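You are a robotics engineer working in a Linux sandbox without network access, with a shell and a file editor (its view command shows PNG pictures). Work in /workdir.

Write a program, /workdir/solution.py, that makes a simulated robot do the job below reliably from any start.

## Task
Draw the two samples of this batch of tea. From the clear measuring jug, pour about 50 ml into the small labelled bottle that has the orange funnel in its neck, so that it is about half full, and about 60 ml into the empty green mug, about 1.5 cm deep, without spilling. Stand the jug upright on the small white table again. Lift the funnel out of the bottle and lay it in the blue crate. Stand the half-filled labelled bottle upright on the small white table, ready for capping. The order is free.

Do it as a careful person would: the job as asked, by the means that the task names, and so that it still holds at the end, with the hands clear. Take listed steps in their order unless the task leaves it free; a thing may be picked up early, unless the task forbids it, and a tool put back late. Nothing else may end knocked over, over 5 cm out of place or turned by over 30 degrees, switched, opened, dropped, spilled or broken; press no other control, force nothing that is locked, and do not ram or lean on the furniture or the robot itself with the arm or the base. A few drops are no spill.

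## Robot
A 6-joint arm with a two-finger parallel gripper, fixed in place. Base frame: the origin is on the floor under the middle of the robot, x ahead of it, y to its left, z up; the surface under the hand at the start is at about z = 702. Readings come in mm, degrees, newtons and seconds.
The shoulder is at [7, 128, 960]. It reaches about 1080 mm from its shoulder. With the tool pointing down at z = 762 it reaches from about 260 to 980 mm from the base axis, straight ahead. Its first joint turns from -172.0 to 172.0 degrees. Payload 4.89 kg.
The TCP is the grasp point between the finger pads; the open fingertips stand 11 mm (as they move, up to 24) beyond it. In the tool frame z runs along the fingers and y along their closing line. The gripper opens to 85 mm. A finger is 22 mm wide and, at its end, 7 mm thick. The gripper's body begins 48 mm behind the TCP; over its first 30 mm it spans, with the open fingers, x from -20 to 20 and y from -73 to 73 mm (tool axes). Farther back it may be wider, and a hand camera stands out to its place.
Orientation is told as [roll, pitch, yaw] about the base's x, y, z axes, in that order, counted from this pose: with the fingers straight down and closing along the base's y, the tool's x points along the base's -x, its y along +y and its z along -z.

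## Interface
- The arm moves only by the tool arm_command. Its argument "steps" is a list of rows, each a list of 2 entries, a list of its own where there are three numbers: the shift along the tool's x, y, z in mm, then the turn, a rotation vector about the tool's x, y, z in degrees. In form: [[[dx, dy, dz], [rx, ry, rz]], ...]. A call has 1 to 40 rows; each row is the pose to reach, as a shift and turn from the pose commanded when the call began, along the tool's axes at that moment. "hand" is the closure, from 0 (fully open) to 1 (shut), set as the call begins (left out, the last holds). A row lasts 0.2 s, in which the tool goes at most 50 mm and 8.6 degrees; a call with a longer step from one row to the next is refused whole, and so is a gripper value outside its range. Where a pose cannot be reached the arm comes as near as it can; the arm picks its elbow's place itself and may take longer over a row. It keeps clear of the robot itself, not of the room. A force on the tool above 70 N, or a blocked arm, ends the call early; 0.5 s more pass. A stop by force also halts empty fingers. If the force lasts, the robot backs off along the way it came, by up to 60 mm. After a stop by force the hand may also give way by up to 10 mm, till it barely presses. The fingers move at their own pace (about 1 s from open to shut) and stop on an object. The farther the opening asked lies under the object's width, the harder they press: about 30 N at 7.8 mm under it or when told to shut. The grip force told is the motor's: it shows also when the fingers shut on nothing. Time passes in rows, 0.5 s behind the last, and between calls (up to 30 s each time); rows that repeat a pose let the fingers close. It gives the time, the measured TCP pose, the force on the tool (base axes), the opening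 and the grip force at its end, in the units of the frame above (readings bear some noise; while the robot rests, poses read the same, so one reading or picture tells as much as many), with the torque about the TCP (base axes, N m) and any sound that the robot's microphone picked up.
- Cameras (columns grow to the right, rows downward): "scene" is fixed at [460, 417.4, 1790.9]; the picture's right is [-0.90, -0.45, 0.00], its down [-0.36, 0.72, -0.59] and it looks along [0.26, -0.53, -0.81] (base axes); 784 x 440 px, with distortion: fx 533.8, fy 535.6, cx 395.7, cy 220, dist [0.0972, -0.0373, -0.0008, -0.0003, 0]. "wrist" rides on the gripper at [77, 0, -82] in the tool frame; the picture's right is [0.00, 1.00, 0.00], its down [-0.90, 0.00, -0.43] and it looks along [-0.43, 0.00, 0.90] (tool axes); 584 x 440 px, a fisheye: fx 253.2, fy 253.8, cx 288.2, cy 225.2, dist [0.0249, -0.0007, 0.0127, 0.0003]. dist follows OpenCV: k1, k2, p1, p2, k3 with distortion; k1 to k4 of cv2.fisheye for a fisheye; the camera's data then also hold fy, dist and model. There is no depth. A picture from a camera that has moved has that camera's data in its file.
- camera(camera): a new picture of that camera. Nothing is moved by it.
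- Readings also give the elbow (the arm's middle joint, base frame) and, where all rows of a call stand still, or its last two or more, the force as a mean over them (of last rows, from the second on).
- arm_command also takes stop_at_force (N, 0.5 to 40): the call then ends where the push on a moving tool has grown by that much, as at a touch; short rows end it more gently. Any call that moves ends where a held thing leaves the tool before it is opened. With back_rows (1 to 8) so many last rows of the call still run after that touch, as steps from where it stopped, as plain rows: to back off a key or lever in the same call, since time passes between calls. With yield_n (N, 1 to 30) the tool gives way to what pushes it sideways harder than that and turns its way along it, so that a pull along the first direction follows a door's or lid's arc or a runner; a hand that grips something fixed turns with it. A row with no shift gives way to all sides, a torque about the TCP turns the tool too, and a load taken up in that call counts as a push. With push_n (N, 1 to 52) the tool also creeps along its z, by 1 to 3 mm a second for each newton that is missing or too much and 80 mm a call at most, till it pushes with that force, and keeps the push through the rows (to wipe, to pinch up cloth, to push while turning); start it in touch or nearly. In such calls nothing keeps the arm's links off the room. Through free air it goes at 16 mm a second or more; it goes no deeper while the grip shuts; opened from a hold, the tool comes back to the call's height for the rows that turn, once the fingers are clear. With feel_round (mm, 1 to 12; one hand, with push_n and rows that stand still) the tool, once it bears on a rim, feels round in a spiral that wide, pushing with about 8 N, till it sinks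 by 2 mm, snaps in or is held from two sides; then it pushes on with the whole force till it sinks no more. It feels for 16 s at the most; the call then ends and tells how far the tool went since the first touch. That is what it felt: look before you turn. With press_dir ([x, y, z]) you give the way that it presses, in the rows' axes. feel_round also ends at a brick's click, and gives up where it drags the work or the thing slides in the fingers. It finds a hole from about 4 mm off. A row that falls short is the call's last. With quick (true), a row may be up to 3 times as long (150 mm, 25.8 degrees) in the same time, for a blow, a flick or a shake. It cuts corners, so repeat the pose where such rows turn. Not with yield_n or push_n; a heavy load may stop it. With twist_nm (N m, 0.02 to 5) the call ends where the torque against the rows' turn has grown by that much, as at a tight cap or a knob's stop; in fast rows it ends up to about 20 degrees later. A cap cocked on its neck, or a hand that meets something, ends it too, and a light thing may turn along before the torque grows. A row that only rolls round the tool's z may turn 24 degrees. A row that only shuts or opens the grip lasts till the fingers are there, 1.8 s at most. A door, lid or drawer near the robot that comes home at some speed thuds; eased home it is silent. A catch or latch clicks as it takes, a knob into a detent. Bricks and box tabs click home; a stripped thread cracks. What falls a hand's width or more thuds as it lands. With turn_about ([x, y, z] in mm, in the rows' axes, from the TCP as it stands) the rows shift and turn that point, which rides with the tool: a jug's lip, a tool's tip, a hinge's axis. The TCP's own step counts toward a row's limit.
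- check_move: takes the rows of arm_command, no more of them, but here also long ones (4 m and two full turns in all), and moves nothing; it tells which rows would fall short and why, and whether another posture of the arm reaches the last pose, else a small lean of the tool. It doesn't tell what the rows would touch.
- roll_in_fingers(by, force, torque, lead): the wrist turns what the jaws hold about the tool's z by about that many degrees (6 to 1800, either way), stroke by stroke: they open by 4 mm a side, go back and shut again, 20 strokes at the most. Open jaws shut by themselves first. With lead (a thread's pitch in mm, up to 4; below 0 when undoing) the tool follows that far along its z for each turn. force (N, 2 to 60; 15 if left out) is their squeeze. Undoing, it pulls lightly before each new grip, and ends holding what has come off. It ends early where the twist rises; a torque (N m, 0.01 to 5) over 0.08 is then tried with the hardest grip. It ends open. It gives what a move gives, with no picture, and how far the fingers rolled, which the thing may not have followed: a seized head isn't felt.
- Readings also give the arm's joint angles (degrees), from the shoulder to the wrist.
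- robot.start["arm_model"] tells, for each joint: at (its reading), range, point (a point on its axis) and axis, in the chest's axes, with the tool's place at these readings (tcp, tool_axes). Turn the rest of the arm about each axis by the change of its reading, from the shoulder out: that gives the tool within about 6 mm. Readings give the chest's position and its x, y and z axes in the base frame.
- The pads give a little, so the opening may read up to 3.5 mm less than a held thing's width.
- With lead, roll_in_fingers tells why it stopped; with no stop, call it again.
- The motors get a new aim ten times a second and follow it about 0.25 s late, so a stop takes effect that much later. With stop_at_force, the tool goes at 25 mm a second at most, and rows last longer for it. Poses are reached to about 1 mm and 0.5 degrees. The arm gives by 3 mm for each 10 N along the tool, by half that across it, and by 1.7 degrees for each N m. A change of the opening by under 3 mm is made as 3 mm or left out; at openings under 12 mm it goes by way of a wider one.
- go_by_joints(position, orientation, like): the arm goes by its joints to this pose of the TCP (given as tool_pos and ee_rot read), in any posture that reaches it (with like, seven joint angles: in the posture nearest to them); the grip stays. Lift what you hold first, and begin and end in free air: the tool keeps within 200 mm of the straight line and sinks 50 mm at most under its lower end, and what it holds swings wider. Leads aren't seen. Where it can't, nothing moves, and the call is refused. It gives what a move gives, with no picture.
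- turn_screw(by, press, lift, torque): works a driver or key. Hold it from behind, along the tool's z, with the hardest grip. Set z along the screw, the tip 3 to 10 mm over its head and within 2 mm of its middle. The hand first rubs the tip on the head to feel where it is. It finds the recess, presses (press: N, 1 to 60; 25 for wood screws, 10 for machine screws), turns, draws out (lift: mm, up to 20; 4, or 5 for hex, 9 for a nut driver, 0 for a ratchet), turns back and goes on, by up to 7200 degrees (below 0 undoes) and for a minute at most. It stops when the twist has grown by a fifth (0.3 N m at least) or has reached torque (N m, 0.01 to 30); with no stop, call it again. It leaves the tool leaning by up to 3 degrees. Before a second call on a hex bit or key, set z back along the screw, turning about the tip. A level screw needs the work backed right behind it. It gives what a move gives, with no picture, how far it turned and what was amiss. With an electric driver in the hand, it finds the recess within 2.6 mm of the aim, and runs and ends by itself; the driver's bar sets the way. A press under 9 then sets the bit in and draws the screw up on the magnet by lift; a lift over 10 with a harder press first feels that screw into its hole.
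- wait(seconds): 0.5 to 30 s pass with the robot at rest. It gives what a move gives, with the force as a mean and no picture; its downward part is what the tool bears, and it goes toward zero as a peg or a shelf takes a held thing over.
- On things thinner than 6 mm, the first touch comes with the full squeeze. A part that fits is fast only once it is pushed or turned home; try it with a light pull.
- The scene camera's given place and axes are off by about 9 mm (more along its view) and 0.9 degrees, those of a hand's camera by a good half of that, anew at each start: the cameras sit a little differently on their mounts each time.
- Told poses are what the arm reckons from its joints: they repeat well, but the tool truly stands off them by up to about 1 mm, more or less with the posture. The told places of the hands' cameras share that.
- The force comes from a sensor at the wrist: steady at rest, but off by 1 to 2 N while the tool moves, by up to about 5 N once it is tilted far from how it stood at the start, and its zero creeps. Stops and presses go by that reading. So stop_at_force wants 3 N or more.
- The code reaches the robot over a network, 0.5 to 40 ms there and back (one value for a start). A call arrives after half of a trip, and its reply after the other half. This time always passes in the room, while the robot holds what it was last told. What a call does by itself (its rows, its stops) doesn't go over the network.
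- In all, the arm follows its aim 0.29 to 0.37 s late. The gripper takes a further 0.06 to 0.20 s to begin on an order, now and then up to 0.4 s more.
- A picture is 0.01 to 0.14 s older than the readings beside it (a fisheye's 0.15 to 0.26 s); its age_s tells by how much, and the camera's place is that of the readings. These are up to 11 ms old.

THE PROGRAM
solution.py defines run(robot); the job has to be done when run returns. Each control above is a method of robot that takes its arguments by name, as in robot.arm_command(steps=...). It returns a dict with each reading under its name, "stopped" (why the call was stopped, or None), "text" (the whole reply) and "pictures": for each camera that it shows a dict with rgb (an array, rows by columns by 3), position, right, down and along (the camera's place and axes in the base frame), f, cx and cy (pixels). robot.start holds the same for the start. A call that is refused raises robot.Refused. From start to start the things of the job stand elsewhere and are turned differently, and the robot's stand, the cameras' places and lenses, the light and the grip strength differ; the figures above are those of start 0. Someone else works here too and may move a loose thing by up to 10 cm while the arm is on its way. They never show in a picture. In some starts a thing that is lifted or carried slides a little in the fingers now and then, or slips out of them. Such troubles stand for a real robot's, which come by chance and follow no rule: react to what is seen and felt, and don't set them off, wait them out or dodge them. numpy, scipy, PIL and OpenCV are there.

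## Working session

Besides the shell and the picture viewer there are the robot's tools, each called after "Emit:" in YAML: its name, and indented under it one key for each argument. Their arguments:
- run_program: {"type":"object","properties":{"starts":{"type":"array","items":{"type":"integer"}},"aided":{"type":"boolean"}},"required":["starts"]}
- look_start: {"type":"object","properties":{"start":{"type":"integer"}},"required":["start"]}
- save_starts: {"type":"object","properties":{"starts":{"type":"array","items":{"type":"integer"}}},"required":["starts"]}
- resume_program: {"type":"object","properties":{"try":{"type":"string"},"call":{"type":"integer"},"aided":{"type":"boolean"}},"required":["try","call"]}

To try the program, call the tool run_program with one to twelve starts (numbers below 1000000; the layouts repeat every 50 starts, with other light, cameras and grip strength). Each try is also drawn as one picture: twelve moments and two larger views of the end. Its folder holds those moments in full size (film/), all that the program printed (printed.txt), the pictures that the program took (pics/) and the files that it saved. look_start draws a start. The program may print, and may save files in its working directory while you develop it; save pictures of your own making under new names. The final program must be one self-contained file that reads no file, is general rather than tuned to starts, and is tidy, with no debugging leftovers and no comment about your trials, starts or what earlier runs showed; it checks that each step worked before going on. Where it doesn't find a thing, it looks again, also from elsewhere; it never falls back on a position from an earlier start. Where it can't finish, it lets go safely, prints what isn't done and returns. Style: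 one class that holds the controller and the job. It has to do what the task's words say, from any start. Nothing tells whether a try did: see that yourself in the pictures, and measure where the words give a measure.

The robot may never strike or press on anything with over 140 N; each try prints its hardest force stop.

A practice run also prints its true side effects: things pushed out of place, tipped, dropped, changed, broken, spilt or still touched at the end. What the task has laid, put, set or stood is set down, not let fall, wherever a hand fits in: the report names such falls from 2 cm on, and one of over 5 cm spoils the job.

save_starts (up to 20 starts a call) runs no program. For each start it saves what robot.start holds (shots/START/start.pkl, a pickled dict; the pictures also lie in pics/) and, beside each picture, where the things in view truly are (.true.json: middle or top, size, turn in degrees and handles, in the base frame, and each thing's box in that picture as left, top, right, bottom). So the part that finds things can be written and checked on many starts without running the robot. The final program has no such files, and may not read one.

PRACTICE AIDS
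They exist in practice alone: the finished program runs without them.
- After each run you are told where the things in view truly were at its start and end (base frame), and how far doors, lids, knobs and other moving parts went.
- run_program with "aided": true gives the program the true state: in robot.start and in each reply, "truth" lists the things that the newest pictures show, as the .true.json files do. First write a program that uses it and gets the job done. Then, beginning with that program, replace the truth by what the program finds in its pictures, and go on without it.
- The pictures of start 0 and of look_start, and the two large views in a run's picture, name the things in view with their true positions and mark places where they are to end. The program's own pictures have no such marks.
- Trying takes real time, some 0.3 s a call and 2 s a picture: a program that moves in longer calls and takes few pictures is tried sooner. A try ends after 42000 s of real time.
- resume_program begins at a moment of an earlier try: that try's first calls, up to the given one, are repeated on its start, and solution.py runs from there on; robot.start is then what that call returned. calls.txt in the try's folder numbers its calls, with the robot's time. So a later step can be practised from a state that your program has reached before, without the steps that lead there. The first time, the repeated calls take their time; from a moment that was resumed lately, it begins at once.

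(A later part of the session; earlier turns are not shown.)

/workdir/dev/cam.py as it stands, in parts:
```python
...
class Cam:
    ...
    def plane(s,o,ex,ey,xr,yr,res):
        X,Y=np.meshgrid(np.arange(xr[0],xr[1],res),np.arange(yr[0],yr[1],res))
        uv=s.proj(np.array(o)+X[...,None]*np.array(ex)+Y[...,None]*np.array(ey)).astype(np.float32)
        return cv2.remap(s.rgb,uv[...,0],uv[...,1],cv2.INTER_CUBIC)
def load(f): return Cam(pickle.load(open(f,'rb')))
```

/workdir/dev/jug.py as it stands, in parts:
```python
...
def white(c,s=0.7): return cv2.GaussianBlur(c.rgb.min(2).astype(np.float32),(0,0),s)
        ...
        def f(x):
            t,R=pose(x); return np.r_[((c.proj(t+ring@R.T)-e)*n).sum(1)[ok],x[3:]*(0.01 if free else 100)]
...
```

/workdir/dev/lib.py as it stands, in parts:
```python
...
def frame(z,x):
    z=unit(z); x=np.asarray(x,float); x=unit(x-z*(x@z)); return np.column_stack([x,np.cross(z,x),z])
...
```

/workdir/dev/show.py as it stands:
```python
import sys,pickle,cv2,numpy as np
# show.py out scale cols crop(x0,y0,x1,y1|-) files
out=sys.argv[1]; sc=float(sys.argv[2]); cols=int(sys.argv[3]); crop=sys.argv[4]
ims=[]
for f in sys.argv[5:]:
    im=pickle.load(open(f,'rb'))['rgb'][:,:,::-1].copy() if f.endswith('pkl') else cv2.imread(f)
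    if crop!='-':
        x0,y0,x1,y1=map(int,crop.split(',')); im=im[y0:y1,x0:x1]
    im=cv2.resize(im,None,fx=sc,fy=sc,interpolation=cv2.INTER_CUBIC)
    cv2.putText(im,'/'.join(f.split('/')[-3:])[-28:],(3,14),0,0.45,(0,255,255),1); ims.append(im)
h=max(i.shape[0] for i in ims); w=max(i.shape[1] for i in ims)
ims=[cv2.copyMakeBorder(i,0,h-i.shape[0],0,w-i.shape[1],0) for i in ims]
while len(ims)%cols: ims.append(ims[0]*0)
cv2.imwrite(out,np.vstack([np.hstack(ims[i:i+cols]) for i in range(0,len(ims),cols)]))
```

View /workdir/pics/a.png

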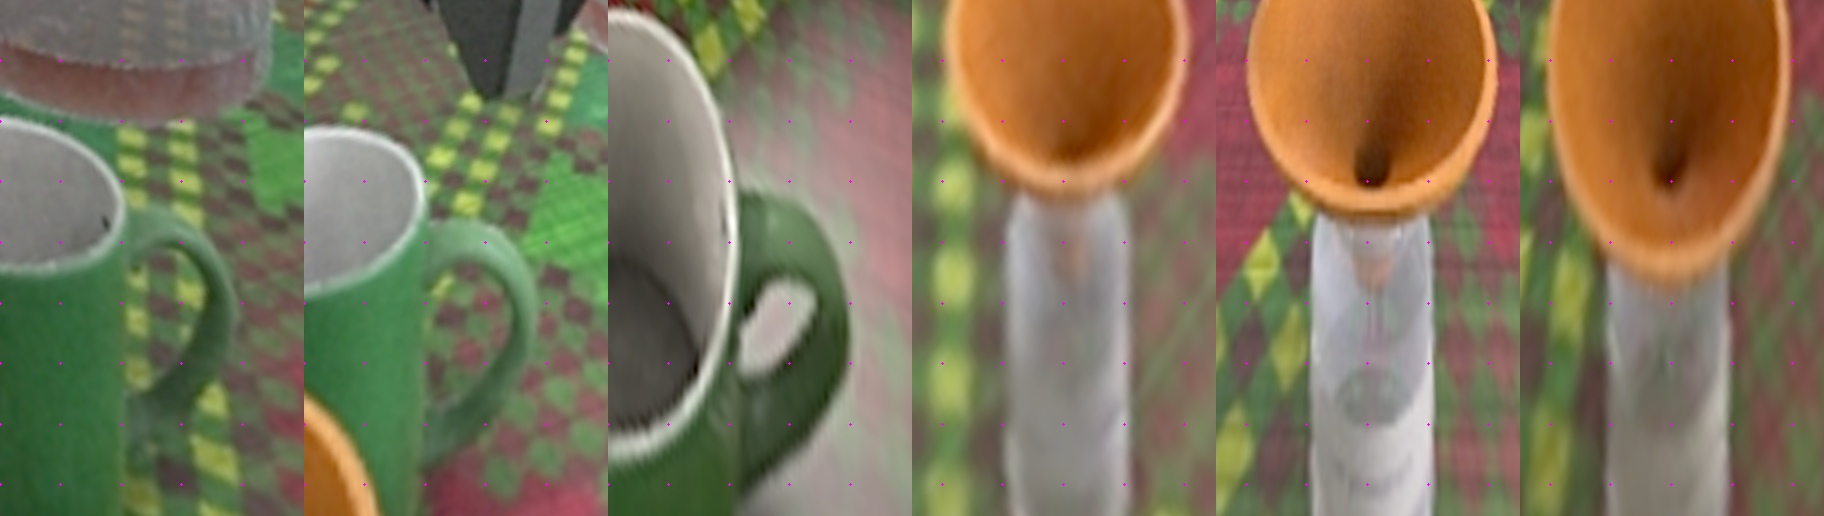

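```bash
cd /workdir && python3 dev/show.py pics/a.png 0.85 4 - runs/011_start0/{up0,pre,post,up1}.pkl runs/011_start2/{up0,pre,post,up1}.pkl runs/011_start9/{up0,pre,post,up1}.pkl; sed -n '/^def run/,$p' runs/011_start0/solution.py
```

```text
def run(robot):
    a=Ex(robot); F=a.th('small orange funnel')['centre']; M=a.th('tasting mug')['centre']
    key={439:0,349:1,306:2,465:3}[int(M[0])]
    a.take_jug()
    if key==0: a.pour([F[0],F[1],853],30,10,28,50,3,20,1.2)
    if key==1: a.pour([F[0],F[1],853],30,18,16,50,3,20,1.2)
    if key==2: a.pour([F[0],F[1],853],30,10,24,50,4,7,0.4)
    if key==3: a.pour([M[0],M[1],797],70,10,25,60,3,20,1.2)
```

View /workdir/pics/a.png

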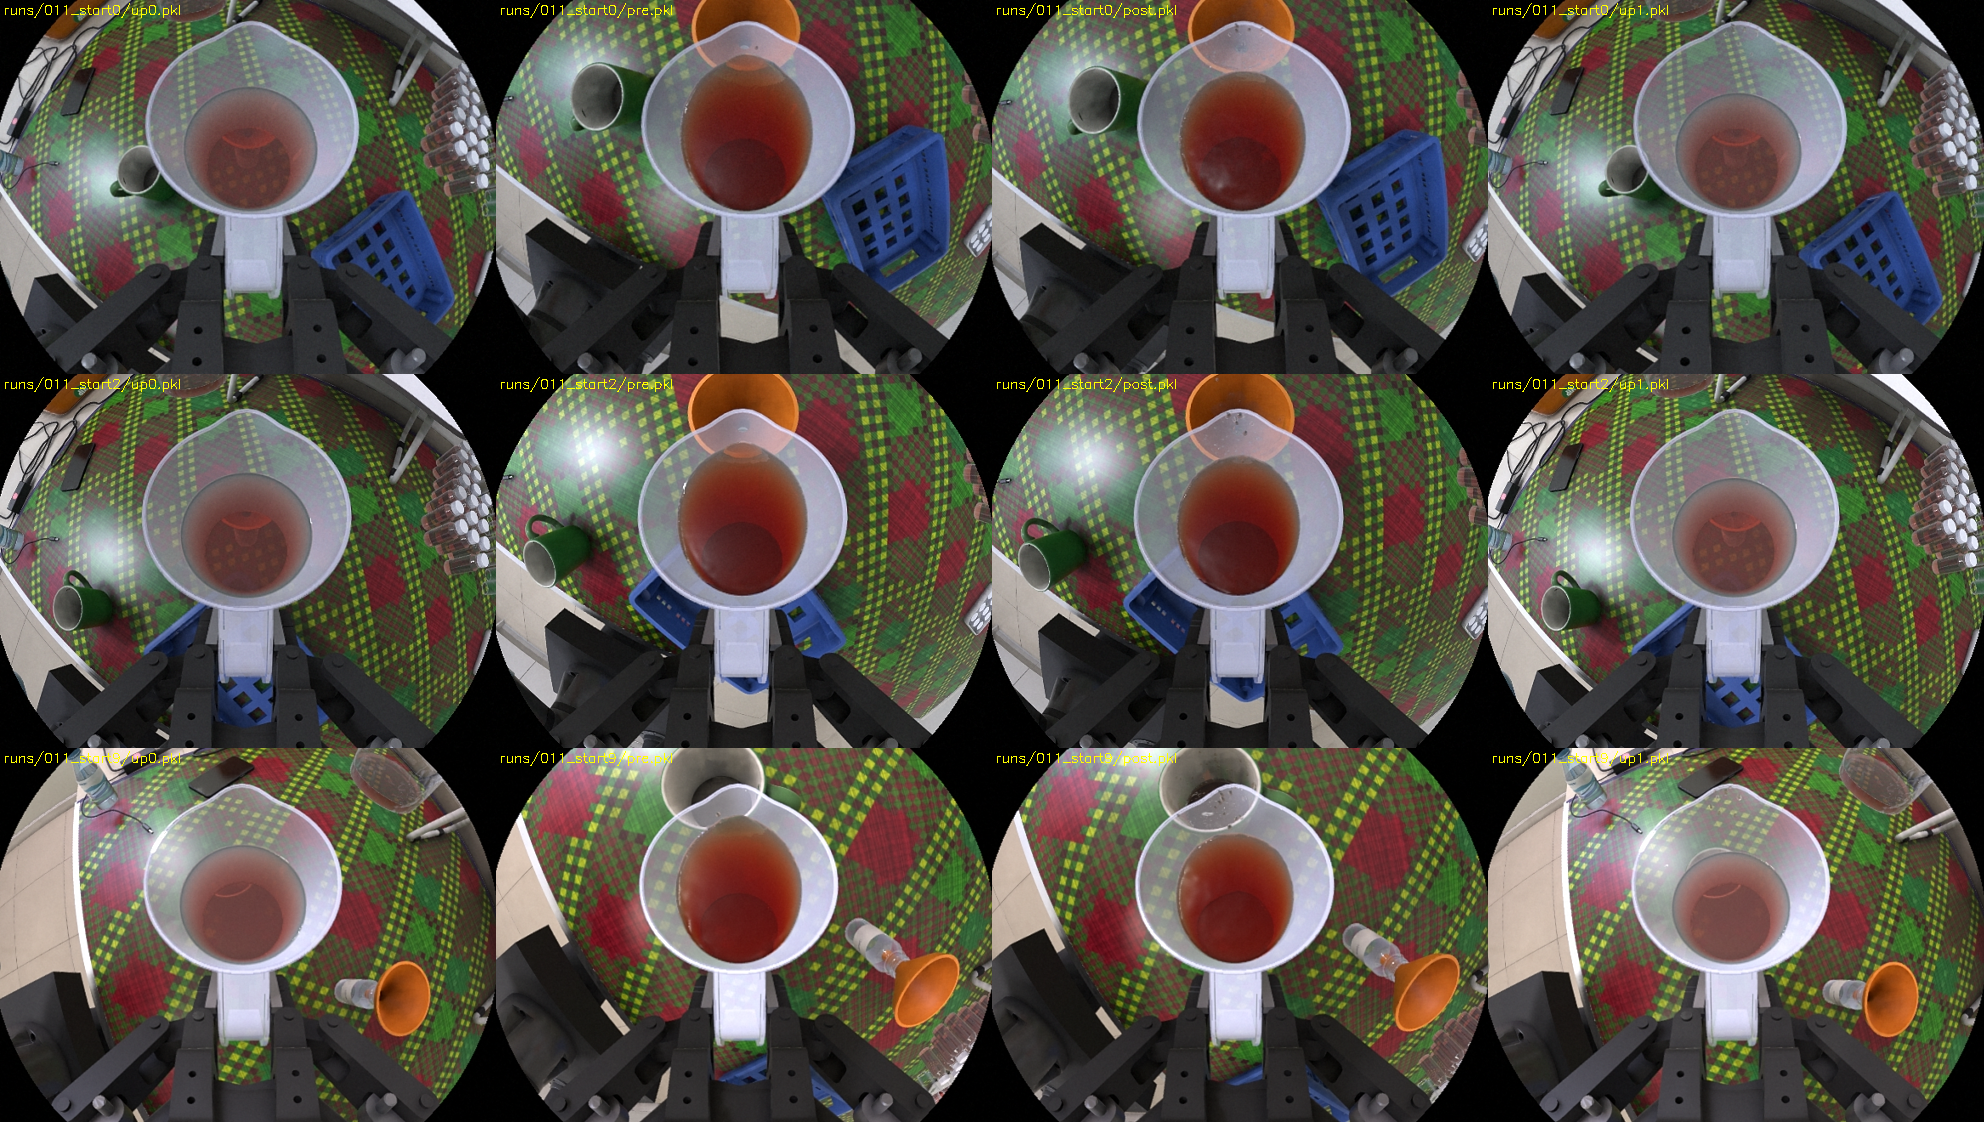

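```bash
cd /workdir && grep -n "check_move" -B1 -A3 dev/e*.py | head -40; grep -h -i "fall short" -r runs/*/printed.txt | head -8 | cut -c1-700; cat dev/kin.py; cat runs/011_start0/pics/015_wrist.json; head -12 runs/011_start0/calls.txt | cut -c1-200
```

```text
dev/e1.py-15-    print(robot.wait(seconds=2)['text'])
dev/e1.py:16:    print(robot.check_move(steps=[[[0,0,900],[0,0,0]]]))
{'stopped': None, 'text': 'would fall short: row 1 (row 1: joint 2 at its end (1 is at the shoulder); short by 239.0 mm and 0.0 degrees; no clear posture reaches the last pose from here)', 'would fall short': 'row 1 (row 1: joint 2 at its end (1 is at the shoulder); short by 239.0 mm and 0.0 degrees; no clear posture reaches the last pose from here)', 'truth': [{'name': 'measuring jug', 'centre': [907.0, 81.0, 1009.0], 'size': [149.0, 98.0, 120.0], 'yaw': 10.0, 'tilt': 0, 'foot_top_z': [949.0, 1069.0], 'handles': [[839.0, 69.0, 1021.0]]}, {'name': 'labelled sample bottle', 'centre': [570.0, -100.0, 756.0], 'size': [39.0, 39.0, 108.0], 'yaw': -90.0, 'tilt': 0, 'foot_top_z': [702.0, 810.0]}, {
{'stopped': None, 'text': "would fall short: row 1 (row 1: the arm would meet the robot's body; short by 635.0 mm and 0.0 degrees; no clear posture reaches the last pose from here)", 'would fall short': "row 1 (row 1: the arm would meet the robot's body; short by 635.0 mm and 0.0 degrees; no clear posture reaches the last pose from here)", 'truth': [{'name': 'measuring jug', 'centre': [874.0, 146.0, 1009.0], 'size': [149.0, 98.0, 120.0], 'yaw': 179.0, 'tilt': 0, 'foot_top_z': [949.0, 1069.0], 'handles': [[943.0, 145.0, 1021.0]]}, {'name': 'labelled sample bottle', 'centre': [570.0, -50.0, 756.0], 'size': [39.0, 39.0, 108.0], 'yaw': -90.0, 'tilt': 0, 'foot_top_z': [702.0, 810.0]}, {'name': 't
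import numpy as np, pickle
from scipy.spatial.transform import Rotation as Rot
m=pickle.load(open('/workdir/shots/0/start.pkl','rb'))['arm_model']
I=[0,1,3,4,5,6]; AT=np.array(m['at'])[I]; PT=np.array(m['point'])[I]+[0,0,960]; AX=np.array(m['axis'])[I]; AX/=np.linalg.norm(AX,axis=1)[:,None]; RG=np.array(m['range'])[I]
TP=np.array(m['tcp'])+[0,0,960]; TR=np.array(m['tool_axes']).T
def fk(q):
    R=np.eye(3); t=np.zeros(3); ps=[]; ax=[]
    for i in range(6):
        ps.append(R@PT[i]+t); ax.append(R@AX[i])
        Q=Rot.from_rotvec(AX[i]*np.radians(q[i]-AT[i])).as_matrix()
        t=t+R@(PT[i]-Q@PT[i]); R=R@Q
    return R@TP+t,R@TR,np.array(ps),np.array(ax)
def ik(p,R,q=None):
    q=np.array([0,20,70,100,90,0.]) if q is None else np.array(q,float)
    for it in range(80):
        a,B,ps,ax=fk(q); e=np.r_[p-a,200*Rot.from_matrix(R@B.T).as_rotvec()]
        if np.linalg.norm(e)<.2: break
        J=np.vstack([np.cross(ax,a-ps).T,200*ax.T]); d=np.degrees(np.linalg.solve(J.T@J+100*np.eye(6),J.T@e))
        q+=d*min(1,20/np.abs(d).max()); q[2]=max(q[2],2)
    q[5]=(q[5]+180)%360-180
    return q,np.linalg.norm(e)
{"position": [467.7, -158.3, 1094.0], "right": [0.4979, -0.8672, -0.0], "down": [-0.8553, -0.4912, -0.1648], "along": [0.1429, 0.082, -0.9863], "f": 253.2, "cx": 288.2, "cy": 225.2, "fy": 253.8, "dist": [0.0249, -0.0007, 0.0127, 0.0003], "model": "fisheye", "age_s": 0.218}1 2.2 s arm_command
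2 4.0 s arm_command
3 5.9 s arm_command
4 7.3 s arm_command
5 8.9 s arm_command
6 10.1 s arm_command
7 11.9 s arm_command
8 13.3 s arm_command
9 15.7 s arm_command
10 19.7 s arm_command
11 21.7 s wait
12 21.7 s camera
```

```bash
cd /workdir && cat > src/a_head.py <<'EOF'
"""Draws two samples of tea from a measuring jug, clears the funnel away and stands the bottle ready for capping.

Lengths are in mm, angles in degrees, volumes in ml. A pose is a pair (position, axes) in the base frame.
"""
import re
from types import SimpleNamespace

import cv2
import numpy as np
from scipy.ndimage import map_coordinates
from scipy.optimize import least_squares
from scipy.spatial.transform import Rotation

UP = np.array([0.0, 0.0, 1.0])
TOOL_DOWN = np.diag([-1.0, 1.0, -1.0])
CAMERA = np.array([77.0, 0.0, -82.0])                  # the wrist camera in the tool frame
FIRST_JOINT, WRIST_OFFSET = np.array([60.0, 0.0, 0.0]), 133.0

# Sizes of the things; heights count from a thing's own foot, profiles are (radius, height).
BENCH_Z = 702.0
TABLE_HEIGHT = 247.0                                   # the small white table
JUG_HEIGHT, JUG_RIM, JUG_LIP = 120.0, 49.0, 56.0
JUG_BORE, JUG_TAPER, JUG_FLOOR = 37.0, 0.078, 2.0
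JUG_FRONT = np.array([(56, 120), (46.5, 95), (38.5, 0), (-38.5, 0)], float)
JUG_HANDLE = np.array([(50, 111), (70, 111), (80, 108), (87, 100), (90, 87)], float)
MUG_PROFILE = np.array([(39, 95), (62, 85), (71, 77), (77, 62)], float)
FUNNEL_PROFILE = np.array([(37.5, 151)], float)        # as it sits in the bottle
FUNNEL_RIM, FUNNEL_LENGTH, FUNNEL_LYING = 37.5, 74.0, 66.0
BOTTLE_HEIGHT, BOTTLE_RADIUS = 108.0, 19.5
CRATE_HEIGHT, CRATE_FLOOR, CRATE_HALF = 85.0, 12.0, np.array([135.0, 100.0])


# ---------------------------------------------------------------- geometry

def turn(vector):
    return Rotation.from_rotvec(np.asarray(vector, float), degrees=True).as_matrix()


def turn_between(a, b):
    """Rotation vector, in the axes a, that takes a to b."""
    return Rotation.from_matrix(a.T @ b).as_rotvec(degrees=True)


def way(heading):
    a = np.radians(heading)
    return np.stack([np.cos(a), np.sin(a), np.zeros_like(a)], -1)


def bearing(vector):
    return float(np.degrees(np.arctan2(vector[1], vector[0])))


def wrap(angle):
    return (angle + 180.0) % 360.0 - 180.0


def at_height(point, z):
    return np.array([point[0], point[1], z], float)


def apart(a, b):
    return float(np.hypot(a[0] - b[0], a[1] - b[1]))


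def circle(radius, first=0.0, last=360.0, count=72):
    return radius * way(np.linspace(first, last, count, endpoint=False))


def tool_axes(heading, lean):
    """Tool with its camera side toward the heading and its fingers leaning that way from straight down."""
    return turn([0, 0, heading]) @ turn([0, -lean, 0]) @ np.diag([1.0, -1.0, -1.0])


def jug_axes(heading, tilt=0.0):
    """Jug with its spout (its x) toward the heading, tipped forward."""
    return turn([0, 0, heading]) @ turn([0, tilt, 0])


def camera_pose(position, heading, lean):
    """The tool's pose that puts the wrist camera there."""
    axes = tool_axes(heading, lean)
    return np.asarray(position, float) - axes @ CAMERA, axes


def drawn_back(pose, distance):
    return pose[0] - pose[1][:, 2] * distance, pose[1]


def raised(pose, height):
    return pose[0] + UP * height, pose[1]


def arm_heading(position):
    """Heading of the arm's plane at this place. The last joint cannot turn the camera side through it."""
    return bearing(position - FIRST_JOINT) - np.degrees(np.arcsin(min(WRIST_OFFSET / apart(position, FIRST_JOINT), 1)))


def tool_heading(pose):
    """Heading of the tool's camera side, counted so that a turn between two such headings suits the last joint."""
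    dead = arm_heading(pose[0])
    return dead + (bearing(pose[1][:, 1]) + 90 - dead) % 360


def between(start, goal, shares):
    """Poses on the straight way from start to goal."""
    first, last = tool_heading(start), tool_heading(goal)
    rest = turn([0, 0, -first]) @ start[1]
    bend = turn_between(rest, turn([0, 0, -last]) @ goal[1])
    return [(start[0] + (goal[0] - start[0]) * s, turn([0, 0, first + (last - first) * s]) @ rest @ turn(bend * s))
            for s in shares]


def eased(rows):
    """Shares of a move that starts and ends gently and whose longest step is 1 / rows."""
    count = int(np.ceil(rows))
    slope = min(count, 4)
    steps = np.convolve(np.ones(count), np.ones(slope))
    return np.cumsum(steps) / steps.sum()


def level_volume(depth):
    def cube(z):
        return (JUG_BORE + JUG_TAPER * z) ** 3
    return np.pi * (cube(depth) - cube(JUG_FLOOR)) / (3 * JUG_TAPER) / 1000


def brim_tilt(volume):
    """Tilt at which that much tea just reaches the lip."""
    tilts = np.arange(5.0, 89.0, 0.5)
    z = np.arange(JUG_FLOOR + 0.25, JUG_HEIGHT, 0.5)
    r = JUG_BORE + JUG_TAPER * z
    c = np.clip(((z - JUG_HEIGHT) / np.tan(np.radians(tilts))[:, None] + JUG_LIP - 1) / r, -1, 1)
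    held = (r * r * (np.arccos(c) - c * np.sqrt(1 - c * c))).sum(1) * 0.5 / 1000
    return float(np.interp(-volume, -held, tilts))


def lip_height(profile, tilt, back, margin=4.0):
    """Lowest height of the lip, so far back from a vessel's middle, at which the tipped jug clears that vessel."""
    outline = np.vstack([np.linspace(a, b, 40) for a, b in zip(JUG_FRONT, JUG_FRONT[1:])]) - JUG_FRONT[0]
    x, _, z = (np.insert(outline, 1, 0, axis=1) @ jug_axes(0, tilt).T).T
    top = np.interp(back - x - margin, *profile.T, right=0.0)
    return float((top + margin - z).max())


# ---------------------------------------------------------------- pictures

def make_view(picture, mount, opening=85.0):
    """A fisheye picture with its camera. mount corrects the told camera place; clear masks the lens's edge and hand."""
    u, _, v = np.linalg.svd(np.column_stack([picture["right"], picture["down"], picture["along"]]))
    axes = u @ v
    row, column = np.ogrid[:picture["rgb"].shape[0], :picture["rgb"].shape[1]]
    across, down = np.abs(column - picture["cx"]), row - picture["cy"]
    finger = across - 2.0 * opening / 2
    hand = ((down > 25) & (finger > -22) & (finger < 55)) | ((down > 72) & (finger > -22)) | (down > 145)
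    return SimpleNamespace(
        rgb=picture["rgb"], origin=np.asarray(picture["position"], float) + axes @ mount[:3],
        axes=axes @ turn(mount[3:6]), focal=np.array([picture["f"], picture["fy"]]),
        middle=np.array([picture["cx"], picture["cy"]]), dist=np.asarray(picture["dist"], float)[:4],
        clear=((np.hypot(across, down) < 275) & (row > 2) & ~hand).astype(np.uint8))


def project(view, points):
    q = (np.asarray(points, float) - view.origin) @ view.axes
    r = np.hypot(q[..., 0], q[..., 1]) + 1e-9
    t = np.arctan2(r, q[..., 2])
    k, s = view.dist, np.minimum(t, 1.3) ** 2
    t = t * (1 + s * (k[0] + s * (k[1] + s * (k[2] + s * k[3]))))
    return q[..., :2] * (t / r)[..., None] * view.focal + view.middle


def onto_height(view, pixels, z):
    """Where the rays through these pixels meet a level plane."""
    flat = (np.asarray(pixels, float).reshape(-1, 1, 2) - view.middle) / view.focal
    flat = cv2.fisheye.undistortPoints(flat, np.eye(3), view.dist).reshape(-1, 2)
    rays = np.column_stack([flat, np.ones(len(flat))]) @ view.axes.T
    return view.origin + rays * ((z - view.origin[2]) / rays[:, 2])[:, None]


def in_sight(view, pixels):
    return map_coordinates(view.clear, [pixels[..., 1], pixels[..., 0]], order=0) > 0


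def hide(view, points):
    """Masks what lies behind the convex body with these corners."""
    cv2.fillConvexPoly(view.clear, cv2.convexHull(project(view, points).round().astype(np.int32)), 0)


def plan_view(view, image, z, centre, half, step):
    """The image laid flat on a level plane: flat[row, column] shows grid[row, column] where seen[row, column]."""
    xs, ys = (np.arange(c - h, c + h, step) for c, h in zip(centre[:2], np.broadcast_to(half, 2)))
    grid = np.stack([*np.meshgrid(xs, ys), np.full((len(ys), len(xs)), z)], -1)
    pixels = project(view, grid).astype(np.float32)
    return cv2.remap(image, pixels[..., 0], pixels[..., 1], cv2.INTER_LINEAR), grid, in_sight(view, pixels)


def smooth(image, sigma=0.8):
    return cv2.GaussianBlur(image.astype(np.float32), (0, 0), sigma)


def sample(image, pixels):
    return map_coordinates(image, [pixels[..., 1], pixels[..., 0]], order=1, mode="nearest")


def ramp(value, low, high):
    return np.clip((value - low) / (high - low), 0, 1)


def colours(view):
    return np.moveaxis(smooth(view.rgb), 2, 0)


def paleness(view):
    return smooth(view.rgb.min(2), 0.7)


def whiteness(view):
    r, g, b = colours(view)
    low, high = np.minimum(np.minimum(r, g), b), np.maximum(np.maximum(r, g), b)
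    return ramp(low / (high + 10), 0.3, 0.75) * ramp(low, 10, 90)


def warmth(view):
    r, _, b = colours(view)
    return r - b


def orangeness(view):
    r, g, b = colours(view)
    hue = (g - b) / np.maximum(r - b, 1)
    return ramp((r - b) / (r + 10), 0.35, 0.6) * ramp(hue, 0.08, 0.2) * ramp(-hue, -0.8, -0.62) * ramp(r, 25, 50)


def blueness(view):
    r, g, b = colours(view)
    return ramp((b - r) / (b + 8), 0.28, 0.42) * ramp((b - g) / (b + 8), 0.12, 0.25)


def redness(view):
    r, g, _ = colours(view)
    return ramp((r - g) / (r + 10), 0.08, 0.3)


def tint(view):
    """The faint blue of clear plastic."""
    r, g, b = colours(view)
    blue = (b - (r + g) / 2) / (b + 20)
    return np.where(blue > 0.25, -0.1, blue).astype(np.float32)


def outward(pixels):
    """Unit normals of a convex curve."""
    along = np.gradient(pixels, axis=0)
    normals = np.column_stack([along[:, 1], -along[:, 0]]) / np.linalg.norm(along, axis=1)[:, None]
    return normals * np.sign(((pixels - pixels.mean(0)) * normals).sum())


def nearest_edges(image, pixels, normals, reach):
    """The steepest fall of the image along each normal: its pixel and its strength."""
    offsets = np.arange(-reach - 1, reach + 1.01, 0.5)
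    profile = sample(image, pixels[:, None] + normals[:, None] * offsets[None, :, None])
    fall = profile[:, :-3] - profile[:, 3:]
    i, rows = np.clip(fall.argmax(1), 1, fall.shape[1] - 2), np.arange(len(fall))
    a, b, c = fall[rows, i - 1], fall[rows, i], fall[rows, i + 1]
    shift = offsets[i] + 0.75 + 0.5 * np.clip(0.5 * (a - c) / np.minimum(a - 2 * b + c, -1e-6), -1, 1)
    return pixels + normals * shift[:, None], b


def fit_curve(view, image, curve, guess, reaches, stiffness=0.0, usable=None):
    """Moves curve(x) onto the edge where the image falls outward. Gives x and the share of the seen curve that fits."""
    x = guess = np.asarray(guess, float)
    share = 0.0
    for reach in reaches:
        pixels = project(view, curve(x))
        normals = outward(pixels)
        edges, strength = nearest_edges(image, pixels, normals, reach)
        seen = in_sight(view, pixels) if usable is None else usable(curve(x))
        if seen.sum() < 12:
            return x, 0.0
        weight = seen * np.sqrt(np.clip(strength / max(np.percentile(strength[seen], 60), 8.0), 0, 1))

        def miss(y):
            return ((project(view, curve(y)) - edges) * normals).sum(1)

        x = least_squares(lambda y: np.r_[miss(y) * weight, (y - guess) * stiffness], x,
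                          loss="cauchy", f_scale=max(0.4, reach / 5), max_nfev=15).x
        share = float(((np.abs(miss(x)) < 0.7) & (weight > 0.45))[seen].mean())
    return x, share


def find_discs(view, image, z, radius, centre, half, count=1):
    """Level discs at height z that stand out of the image nearly all round, as (contrast, middle), best first."""
    step = 3.0
    flat, grid, seen = plan_view(view, image, z, centre, np.add(half, radius + 9), step)
    flat, seen = smooth(flat, 0.6), seen.astype(np.float32)

    def shifted(source, offset):
        move = np.array([[1, 0, -offset[0] / step], [0, 1, -offset[1] / step]])
        return cv2.warpAffine(source, move, source.shape[::-1])

    contrast = [(shifted(flat, d * (radius - 4)) - shifted(flat, d * (radius + 5))) * shifted(seen, d * (radius + 5))
                for d in circle(1.0, count=20)]
    score = np.sort(contrast, axis=0)[6] * 0.75 + np.mean(contrast, axis=0) * 0.25
    found = []
    for _ in range(count):
        row, column = np.unravel_index(score.argmax(), score.shape)
        found.append((float(score[row, column]), grid[row, column]))
        cv2.circle(score, (int(column), int(row)), int(radius / step), 0, -1)
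    return found


def cloth_matches(views, z, slack):
    """Pixels that show the same bit of the cloth's pattern, for each pair of views."""
    step, patch = 2.0, 22
    edge, flats = patch + slack, []
    for view in views:
        flat, grid, seen = plan_view(view, view.rgb, z, (500, -80), (400, 560), step)
        plain = plan_view(view, blueness(view) + orangeness(view), z, (500, -80), (400, 560), step)[0] > 0.7
        flats.append((smooth(flat, 0.7) - smooth(flat, 8), seen & (smooth(plain, 3) < 0.5)))
    for i, j in zip(*np.triu_indices(len(views), 1)):
        both = cv2.erode((flats[i][1] & flats[j][1]).astype(np.uint8), np.ones((2 * patch, 2 * patch)))
        pairs = []
        for r, c in np.argwhere(both[edge:-edge:24, edge:-edge:24]) * 24 + edge:
            score = cv2.matchTemplate(flats[j][0][r - edge:r + edge + 1, c - edge:c + edge + 1],
                                      flats[i][0][r - patch:r + patch + 1, c - patch:c + patch + 1],
                                      cv2.TM_CCOEFF_NORMED)
            _, best, _, (u, v) = cv2.minMaxLoc(score)
            if best > 0.6 and min(u, v) > 0 and max(u, v) < 2 * slack:
                fine = [0.5 * (a - b) / (a - 2 * best + b - 1e-9)
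                        for a, b in (score[v, [u - 1, u + 1]], score[[v - 1, v + 1], u])]
                pairs.append([grid[r, c], grid[r, c] + step * np.r_[np.add(fine, (u, v)) - slack, 0]])
        if pairs:
            yield i, j, project(views[i], np.array(pairs)[:, 0]), project(views[j], np.array(pairs)[:, 1])


def calibrate(pictures):
    """The wrist camera's true mount and the bench's height, from the cloth as several pictures show it."""
    x = np.zeros(7)
    for slack, scale in ((22, 1.5), (5, 0.6)):
        views = [make_view(p, x) for p in pictures]
        matches = list(cloth_matches(views, BENCH_Z + x[6], slack))
        if sum(len(m[2]) for m in matches) < 40:
            return None
        told = [make_view(p, np.zeros(6)) for p in pictures]

        def miss(y):
            for view, given in zip(views, told):
                view.origin, view.axes = given.origin + given.axes @ y[:3], given.axes @ turn(y[3:6])
            z = BENCH_Z + y[6]
            gaps = [(onto_height(views[i], a, z) - onto_height(views[j], b, z))[:, :2].ravel() for i, j, a, b in matches]
            return np.concatenate(gaps + [y * [0.1, 0.1, 0.1, 0.5, 0.5, 0.5, 10.0]])

        x = least_squares(miss, x, loss="soft_l1", f_scale=scale, x_scale=[5, 5, 5, 0.5, 0.5, 0.5, 1]).x
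    return x[:6], BENCH_Z + x[6]
EOF
cat > src/b_find.py <<'EOF'


# ---------------------------------------------------------------- finding things

def fit_rim(view, vessel, guess, reaches=(4, 2)):
    """The middle of a vessel's rim near the guess, and the share of the seen rim that fits."""
    radius = vessel.profile[0, 0]
    x, share = fit_curve(view, vessel.edge(view), lambda x: at_height(x, guess[2]) + circle(x[2]),
                         [guess[0], guess[1], radius], reaches, stiffness=np.array([0.01, 0.01, 0.5]))
    return at_height(x, guess[2]), share if abs(x[2] - radius) < 3.5 else 0.0


def find_rims(view, vessel, bench, centre, half):
    """Likely places of a vessel's rim, as (quality, middle)."""
    radius, height = vessel.profile[0]
    found = []
    for contrast, guess in find_discs(view, vessel.colour(view), bench + height, radius, centre, half, count=3):
        middle, share = fit_rim(view, vessel, guess)
        if contrast > 0.12 and share > 0.5:
            found.append((contrast * share, middle))
    return found


def agreed(sightings):
    """The best place that more than one view agrees on."""
    groups = [[s for s in sightings if apart(s[1], middle) < 8] for _, middle in sightings]
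    groups = [g for g in groups if len(g) > 1]
    if not groups:
        return None
    best = max(groups, key=lambda g: sum(quality for quality, _ in g))
    return np.average([middle for _, middle in best], axis=0, weights=[quality for quality, _ in best])


def find_crate(view, bench, centre, half):
    """The blue crate: the middle of its top, the heading of its long side and how well it fits."""
    step, border = 5.0, 25.0
    flat, grid, seen = plan_view(view, blueness(view), bench + CRATE_HEIGHT, centre, np.add(half, 200), step)
    blue = cv2.morphologyEx(flat, cv2.MORPH_CLOSE, np.ones((7, 7)))
    evidence = ((2 * blue - 1) * seen).astype(np.float32)
    offsets = np.stack(np.meshgrid(*[np.arange(-40, 41) * step] * 2), -1)
    best = (0.0, None, None)
    for heading in np.arange(0.0, 180.0, 3.0):
        outside = (np.abs(offsets @ turn([0, 0, heading])[:2, :2]) - CRATE_HALF).max(-1)
        shape = ((np.abs(outside + border) < border) * 1.0 - (np.abs(outside - border / 2) < border / 2))
        score = cv2.matchTemplate(evidence, shape.astype(np.float32), cv2.TM_CCORR) / np.abs(shape).sum()
        row, column = np.unravel_index(score.argmax(), score.shape)
        if score[row, column] > best[0]:
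            best = (float(score[row, column]), grid[row + 40, column + 40], heading)
    return SimpleNamespace(fit=best[0], middle=best[1], heading=best[2]) if best[0] > 0.5 else None


def find_table(view, z, centre, half):
    """The bare top of the small white table: its outline, and for each place the room round it."""
    step = 2.0
    flat, grid, seen = plan_view(view, paleness(view), z, centre, half, step)
    tone = np.log(smooth(flat, 1.0) + 10)
    even = np.hypot(*np.gradient(tone)) < 0.022
    bare = seen & even & (tone > np.percentile(tone[seen], 92) - 0.35)
    bare = cv2.morphologyEx(bare.astype(np.uint8), cv2.MORPH_OPEN, np.ones((3, 3)))
    count, labels = cv2.connectedComponents(bare, connectivity=4)
    light = np.bincount(labels.ravel(), (flat.ravel() / flat.max()) ** 6.0, count)
    light[0] = 0
    top = labels == light.argmax()
    if count < 2 or top.sum() * step ** 2 < 15000:
        return None
    room = cv2.distanceTransform(np.pad(top, 1).astype(np.uint8), cv2.DIST_L2, 5)[1:-1, 1:-1] * step
    outline = cv2.convexHull(grid[top][:, :2].astype(np.float32))[:, 0]
    return SimpleNamespace(outline=outline, places=grid[top], room=room[top])


def tea_shore(foot, axes, depth, angles):
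    """The line where level tea, so deep on the jug's axis, meets the wall."""
    rise = way(angles) @ axes[2]
    z = (depth * axes[2, 2] - JUG_BORE * rise) / (axes[2, 2] + JUG_TAPER * rise)
    return foot + (way(angles) * (JUG_BORE + JUG_TAPER * z)[:, None] + UP * z[:, None]) @ axes.T


def through_mouth(view, points, foot, axes):
    """Which points inside the jug the camera sees through its mouth."""
    eye, inside = (view.origin - foot) @ axes, (points - foot) @ axes
    crossing = eye + (inside - eye) * ((JUG_HEIGHT - eye[2]) / (inside[:, 2] - eye[2]))[:, None]
    return np.hypot(crossing[:, 0], crossing[:, 1]) < JUG_RIM - 4


def spot_jug(view, z, centre, half):
    """Rough places of the jug's foot, as (contrast, place): a wide red disc amid white."""
    image = redness(view) - whiteness(view)
    found = [spot for depth in (45, 70, 95) for spot in find_discs(view, image, z + depth, 39, centre, half, count=2)]
    return sorted([(contrast, at_height(place, z)) for contrast, place in found if contrast > 0.2], key=lambda s: -s[0])


def find_standing_jug(view, near, half):
    """The foot of the jug and the heading of its spout, from the tea's edge and the strip of the handle."""
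    dark, level = -paleness(view), np.eye(3)
    best = (0.0, None)
    for depth in (30, 50, 70, 90):
        _, guess = find_discs(view, dark + 100 * redness(view), near[2] + depth, JUG_BORE + JUG_TAPER * depth, near, half)[0]
        x, share = fit_curve(
            view, dark, lambda x: tea_shore(at_height(x, near[2]), level, x[2], np.arange(0.0, 360.0, 4.0)),
            [guess[0], guess[1], depth], (10, 5, 2.5, 2),
            usable=lambda points: in_sight(view, project(view, points))
            & through_mouth(view, points, at_height(points.mean(0), near[2]), level))
        if share > best[0] and 10 < x[2] < JUG_HEIGHT - 5:
            best = (share, at_height(x, near[2]))
    share, foot = best
    if share < 0.7:
        return None
    image, headings = tint(view), np.arange(0.0, 360.0, 0.5)
    out = np.linspace(58, 86, 12)
    strip = foot - way(headings)[:, None] * out[:, None] + UP * np.interp(out, *JUG_HANDLE.T)[:, None]

    def tone(side):
        return sample(image, project(view, strip + way(headings + 90)[:, None] * side))

    score = np.minimum(tone(9) - tone(15), tone(-9) - tone(-15)).clip(-0.01, 0.02).mean(1)
    off = wrap(headings - headings[score.argmax()])
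    peak = np.maximum(score - 0.6 * score.max(), 0) * (np.abs(off) < 8)
    if score.max() < 0.005:
        return None
    return SimpleNamespace(foot=foot, heading=headings[score.argmax()] + np.average(off, weights=peak),
                           dbg=(share, score.max(), score[np.abs(off) > 15].max()))


def find_held_jug(view, foot, axes):
    """The foot and axes of the jug in the hand, from its rim, and the tea in it (None where that isn't clear)."""
    pale = paleness(view)
    top = foot + axes[:, 2] * JUG_HEIGHT

    def pose(x):
        return top + axes @ x[:3], axes @ turn([x[3], x[4], 0])

    def rim(x):
        middle, tipped = pose(x)
        return middle + circle(JUG_RIM, 32, 328, 120) @ tipped.T

    x, share = fit_curve(view, pale, rim, np.zeros(5), (14, 7, 3, 2), stiffness=0.01,
                         usable=lambda points: np.ones(len(points), bool))
    if share < 0.6:
        return None
    top, axes = pose(x)
    foot, angles = top - axes[:, 2] * JUG_HEIGHT, np.linspace(-140, 140, 100)

    def step_out(depth):
        pixels = project(view, tea_shore(foot, axes, depth, angles))
        normals = outward(pixels)
        return np.median(sample(pale, pixels + 1.5 * normals) - sample(pale, pixels - 1.5 * normals))

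    depth, fits = fit_curve(view, -pale, lambda x: tea_shore(foot, axes, x[0], angles),
                            [max(np.arange(10.0, 110.0, 0.5), key=step_out)], (4, 2),
                            usable=lambda points: through_mouth(view, points, foot, axes))
    return SimpleNamespace(foot=foot, axes=axes, volume=level_volume(depth[0]) if fits > 0.6 else None,
                           dbg=(x.round(1), round(share, 2), round(fits, 2)))


MUG = SimpleNamespace(name="mug", profile=MUG_PROFILE, colour=whiteness, edge=paleness, sample=60.0, back=15.0)
FUNNEL = SimpleNamespace(name="funnel", profile=FUNNEL_PROFILE, colour=orangeness, edge=warmth, sample=50.0, back=12.0)
EOF
cat > dev/t1.py <<'EOF'
import sys,pickle,glob,time
exec(open('/workdir/src/a_head.py').read()+open('/workdir/src/b_find.py').read())
L=lambda f:pickle.load(open(f,'rb'))
def tr(p,n):
    for t in p['truth']:
        if t['name']==n: return t
M={}; ims=[]
np.set_printoptions(precision=1,suppress=True)
for d in sorted(glob.glob('/workdir/runs/012_*')):
    P={n:L(f'{d}/{n}.pkl') for n in ('v0','v1','v2','v3','jug','jug2','tab','fun')}
    t=time.time(); m,z=calibrate([P[n] for n in ('v0','v1','v2','v3')]); t=time.time()-t; M[d]=m
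    V={n:make_view(P[n],m) for n in P}
    F=np.array(tr(P['v0'],'small orange funnel')['centre']); mu=tr(P['v0'],'tasting mug'); MU=np.array(mu['centre'])-way(mu['yaw'])*19
    print(d[-6:],m,round(z,1),round(t,1))
    o='   '
    for ves,T in ((MUG,MU),(FUNNEL,F)):
        S=[s for n in ('v0','v1','v2','v3') for s in find_rims(V[n],ves,z,(560,-80),(350,480))]
        a=agreed(S); o+=f"{ves.name} {None if a is None else (a-T)[:2]} q {[round(s[0],2) for s in S if apart(s[1],T)<8]} false {[round(s[0],2) for s in S if apart(s[1],T)>=8]} "
    print(o); o='   crate'
    c=tr(P['v0'],'crate')
    for n in ('v0','v1','v2'):
        k=find_crate(V[n],z,(500,-200),(300,450)); o+=' None' if k is None else f" {k.fit:.2f} {(k.middle-c['top'])[:2]} {wrap(2*(k.heading-c['yaw']))/2:.0f}"
    print(o)
    j=tr(P['jug2'],'measuring jug'); C=np.array([*j['centre'][:2],949])+way(j['yaw'])*18.5
    o='   spot '+' '.join(f'{s:.2f}:{apart(p,C):.0f}' for s,p in spot_jug(V['v3'],z+247,(930,-30),(160,350)))
    for n in ('jug','jug2'):
        k=find_standing_jug(V[n],at_height(C+[15,-10,0],z+247),40); o+=' None' if k is None else f" | {(k.foot-C)[:2]} {wrap(k.heading-j['yaw']):.1f} %.2f %.3f %.3f"%k.dbg
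    print(o)
    for n in ('v3','tab'):
        k=find_table(V[n],z+247,(930,-50),(220,400)); f,g,s=plan_view(V[n],V[n].rgb,z+247,(930,-50),(220,400),2.); f=f[:,:,::-1].copy()
        if k is not None:
            ij=((k.places-g[0,0])[:,:2]/2).round().astype(int); f[ij[:,1],ij[:,0],0]=np.clip(255-k.room*5,0,255)*.6
            cv2.polylines(f,[((k.outline-g[0,0,:2])/2).round().astype(np.int32)],True,(0,0,255))
        ims.append(f)
cv2.imwrite('/workdir/pics/a.png',np.vstack([np.hstack(ims[i:i+8]) for i in (0,8,16)]))
pickle.dump(M,open('/workdir/dev/mounts.pkl','wb'))
EOF
python3 dev/t1.py
```

```text
rt1038 [ 0.9 10.2 -1.3  0.2 -0.3 -0.2] 702.0 1.4
   mug [1.  1.2] q [0.67, 0.59, 0.67] false [] funnel [ 1. -1.] q [0.46, 0.13, 0.75, 0.72] false [] 
   crate 0.63 [2. 5.] 1 0.69 [-3.  5.] 4 0.55 [12. 25.] 1
   spot 0.40:93 0.34:108 0.32:191 0.28:186 0.28:106 | [-6.6 -0.8] 0.3 0.92 0.020 0.011 | [-7.6 -0.9] 0.0 0.97 0.020 0.010
tart11 [  1.5   0.4 -11.7  -0.4   0.1  -0.1] 702.1 1.4
   mug [-0.2  1.6] q [0.58, 0.52] false [] funnel [0.4 0.2] q [0.59, 0.69, 0.57] false [] 
   crate 0.84 [-6.  4.] 2 0.68 [-11.   4.] -1 0.83 [-1. -1.] -1
   spot 0.34:113 0.30:107 0.29:129 0.27:134 0.27:104 0.21:145 | [-2.7 -0.7] -105.5 0.92 0.010 0.010 | [-2.7 -0.8] -0.0 0.92 0.020 0.012
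tart15 [ 1.3  0.6 -4.8  0.3  0.1  0.2] 702.0 1.2
   mug [0.9 3.3] q [0.41, 0.59, 0.58] false [] funnel [0.3 1.7] q [0.6, 0.68] false [] 
   crate 0.93 [ 2. -2.] 1 0.92 [2. 3.] 1 0.75 [2. 3.] 1
   spot 0.30:182 0.24:230 0.24:104 0.23:161 0.22:79 0.21:165 | [-3.3 -0.3] -105.9 0.92 0.009 0.008 | [-3.5 -0.4] 0.3 0.95 0.014 0.012
tart17 [ 3.3 -1.  -0.8 -0.   0.9  0. ] 702.0 1.4
   mug [-0.8 -1.7] q [0.66, 0.23, 0.59] false [] funnel [-0.1 -0.9] q [0.53, 0.62, 0.57] false [] 
   crate 0.75 [0. 4.] -1 0.62 [0. 4.] -1 None
   spot 0.34:77 0.33:153 0.32:237 0.32:142 0.27:79 0.23:205 | [ 2.  -1.1] 0.9 0.96 0.020 0.018 | [ 1.1 -0.9] 1.1 1.00 0.020 0.012
tart25 [ 5.8 -1.3  3.6 -0.   0.2  0.3] 703.5 1.2
   mug None q [0.21] false [] funnel [1.1 0.2] q [0.67, 0.75, 0.63] false [] 
   crate 0.94 [1. 1.] 0 0.95 [1. 1.] 0 0.72 [6. 6.] 0
   spot 0.30:110 0.29:118 0.28:133 0.28:203 0.27:112 0.25:118 | [2. 0.] 0.1 0.92 0.020 0.016 | [ 1.8 -0.1] -0.0 0.97 0.020 0.015
tart26 [ 1.5 -1.   3.4  0.1  0.4  0.5] 701.5 1.3
   mug [-0.4  0.9] q [0.64, 0.61] false [] funnel [ 0.2 -0.2] q [0.43, 0.8, 0.75] false [] 
   crate 0.95 [-3.  0.] -1 0.78 [-3.  5.] -1 None
   spot 0.38:135 0.35:253 0.34:215 0.25:196 0.21:268 0.20:105 | [-2.7 -1.3] -0.5 0.92 0.020 0.011 | [-3.1 -0.9] -0.3 0.98 0.018 0.010
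tart27 [ 0.  -1.5  8.8  0.1  0.7  0.3] 701.9 1.2
   mug [-0.9 -0.4] q [0.42, 0.56, 0.34] false [] funnel [-0.1 -0.6] q [0.63, 0.69, 0.75] false [] 
   crate 0.71 [22. 26.] -1 0.85 [2. 1.] -1 None
   spot 0.49:94 0.30:111 0.28:217 0.27:93 0.25:188 0.25:251 | [-3.5 -1.4] -0.1 0.91 0.020 0.012 | [-3.9 -1.5] 0.0 0.98 0.020 0.013
tart33 [ 2.9  1.7  5.1 -0.1 -0.   0.1] 702.0 1.4
   mug None q [0.59] false [] funnel [ 0.6 -0.7] q [0.62, 0.71, 0.65] false [] 
   crate 0.94 [0. 4.] 0 0.90 [0. 4.] 0 None
   spot 0.39:97 0.37:195 0.34:111 0.32:97 0.27:142 0.22:254 | [-3.1 -1.9] -0.3 0.92 0.020 0.009 | [-3.3 -2. ] -0.4 0.97 0.020 0.012
tart36 [-5.5 -0.4 -6.3  0.2 -0.2  0.3] 702.1 1.6
   mug [ 2.5 -0.5] q [0.57, 0.6] false [] funnel [ 1.  -0.1] q [0.15, 0.52, 0.71] false [] 
   crate 0.72 [-19.   5.] -1 0.66 [-44.  35.] -85 None
   spot 0.37:259 0.36:186 0.30:104 0.25:193 | [-3.  -2.4] -0.1 0.98 0.020 0.010 | [-3.2 -2.4] -0.1 1.00 0.020 0.011
start5 [ 0.7 -1.9  3.2  0.2  0.  -0.2] 701.9 1.3
   mug None q [] false [] funnel [-0.4 -0.3] q [0.64, 0.76, 0.68] false [] 
   crate 0.91 [-4.  2.] -1 0.69 [-4.  7.] -1 0.58 [-4. 12.] 2
   spot 0.35:280 0.30:225 0.30:245 0.29:145 0.25:153 0.22:141 | [ 2.5 -1.2] 0.6 0.94 0.020 0.019 | [ 2.8 -1.3] 0.4 0.98 0.020 0.017
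start7 [-1.3  1.5 -1.2 -0.2  0.2 -0.3] 701.8 1.4
   mug [ 1.3 -0.1] q [0.55, 0.57, 0.62] false [] funnel [ 1.2 -1.2] q [0.56, 0.54] false [] 
   crate 0.68 [4. 8.] -2 0.58 [-11.   8.] 4 None
   spot 0.34:94 0.32:90 0.31:145 0.30:193 0.30:112 0.29:154 | [-2.  -1.7] -0.2 0.98 0.020 0.008 | [-2.7 -1.9] -0.1 0.98 0.020 0.009
start8 [ 2.4 -2.3 -3.8 -0.3  0.4 -0.4] 702.0 1.2
   mug [1.  1.1] q [0.18, 0.53, 0.51] false [] funnel [1.8 0.5] q [0.53, 0.53, 0.59] false [] 
   crate 0.83 [7. 2.] -1 0.93 [2. 2.] -1 0.52 [22. 17.] 2
   spot 0.32:188 0.28:102 0.27:256 0.24:342 | [-2.7 -0.5] -0.1 0.93 0.019 0.012 | [-2.7 -0.6] -0.5 0.90 0.020 0.011
```

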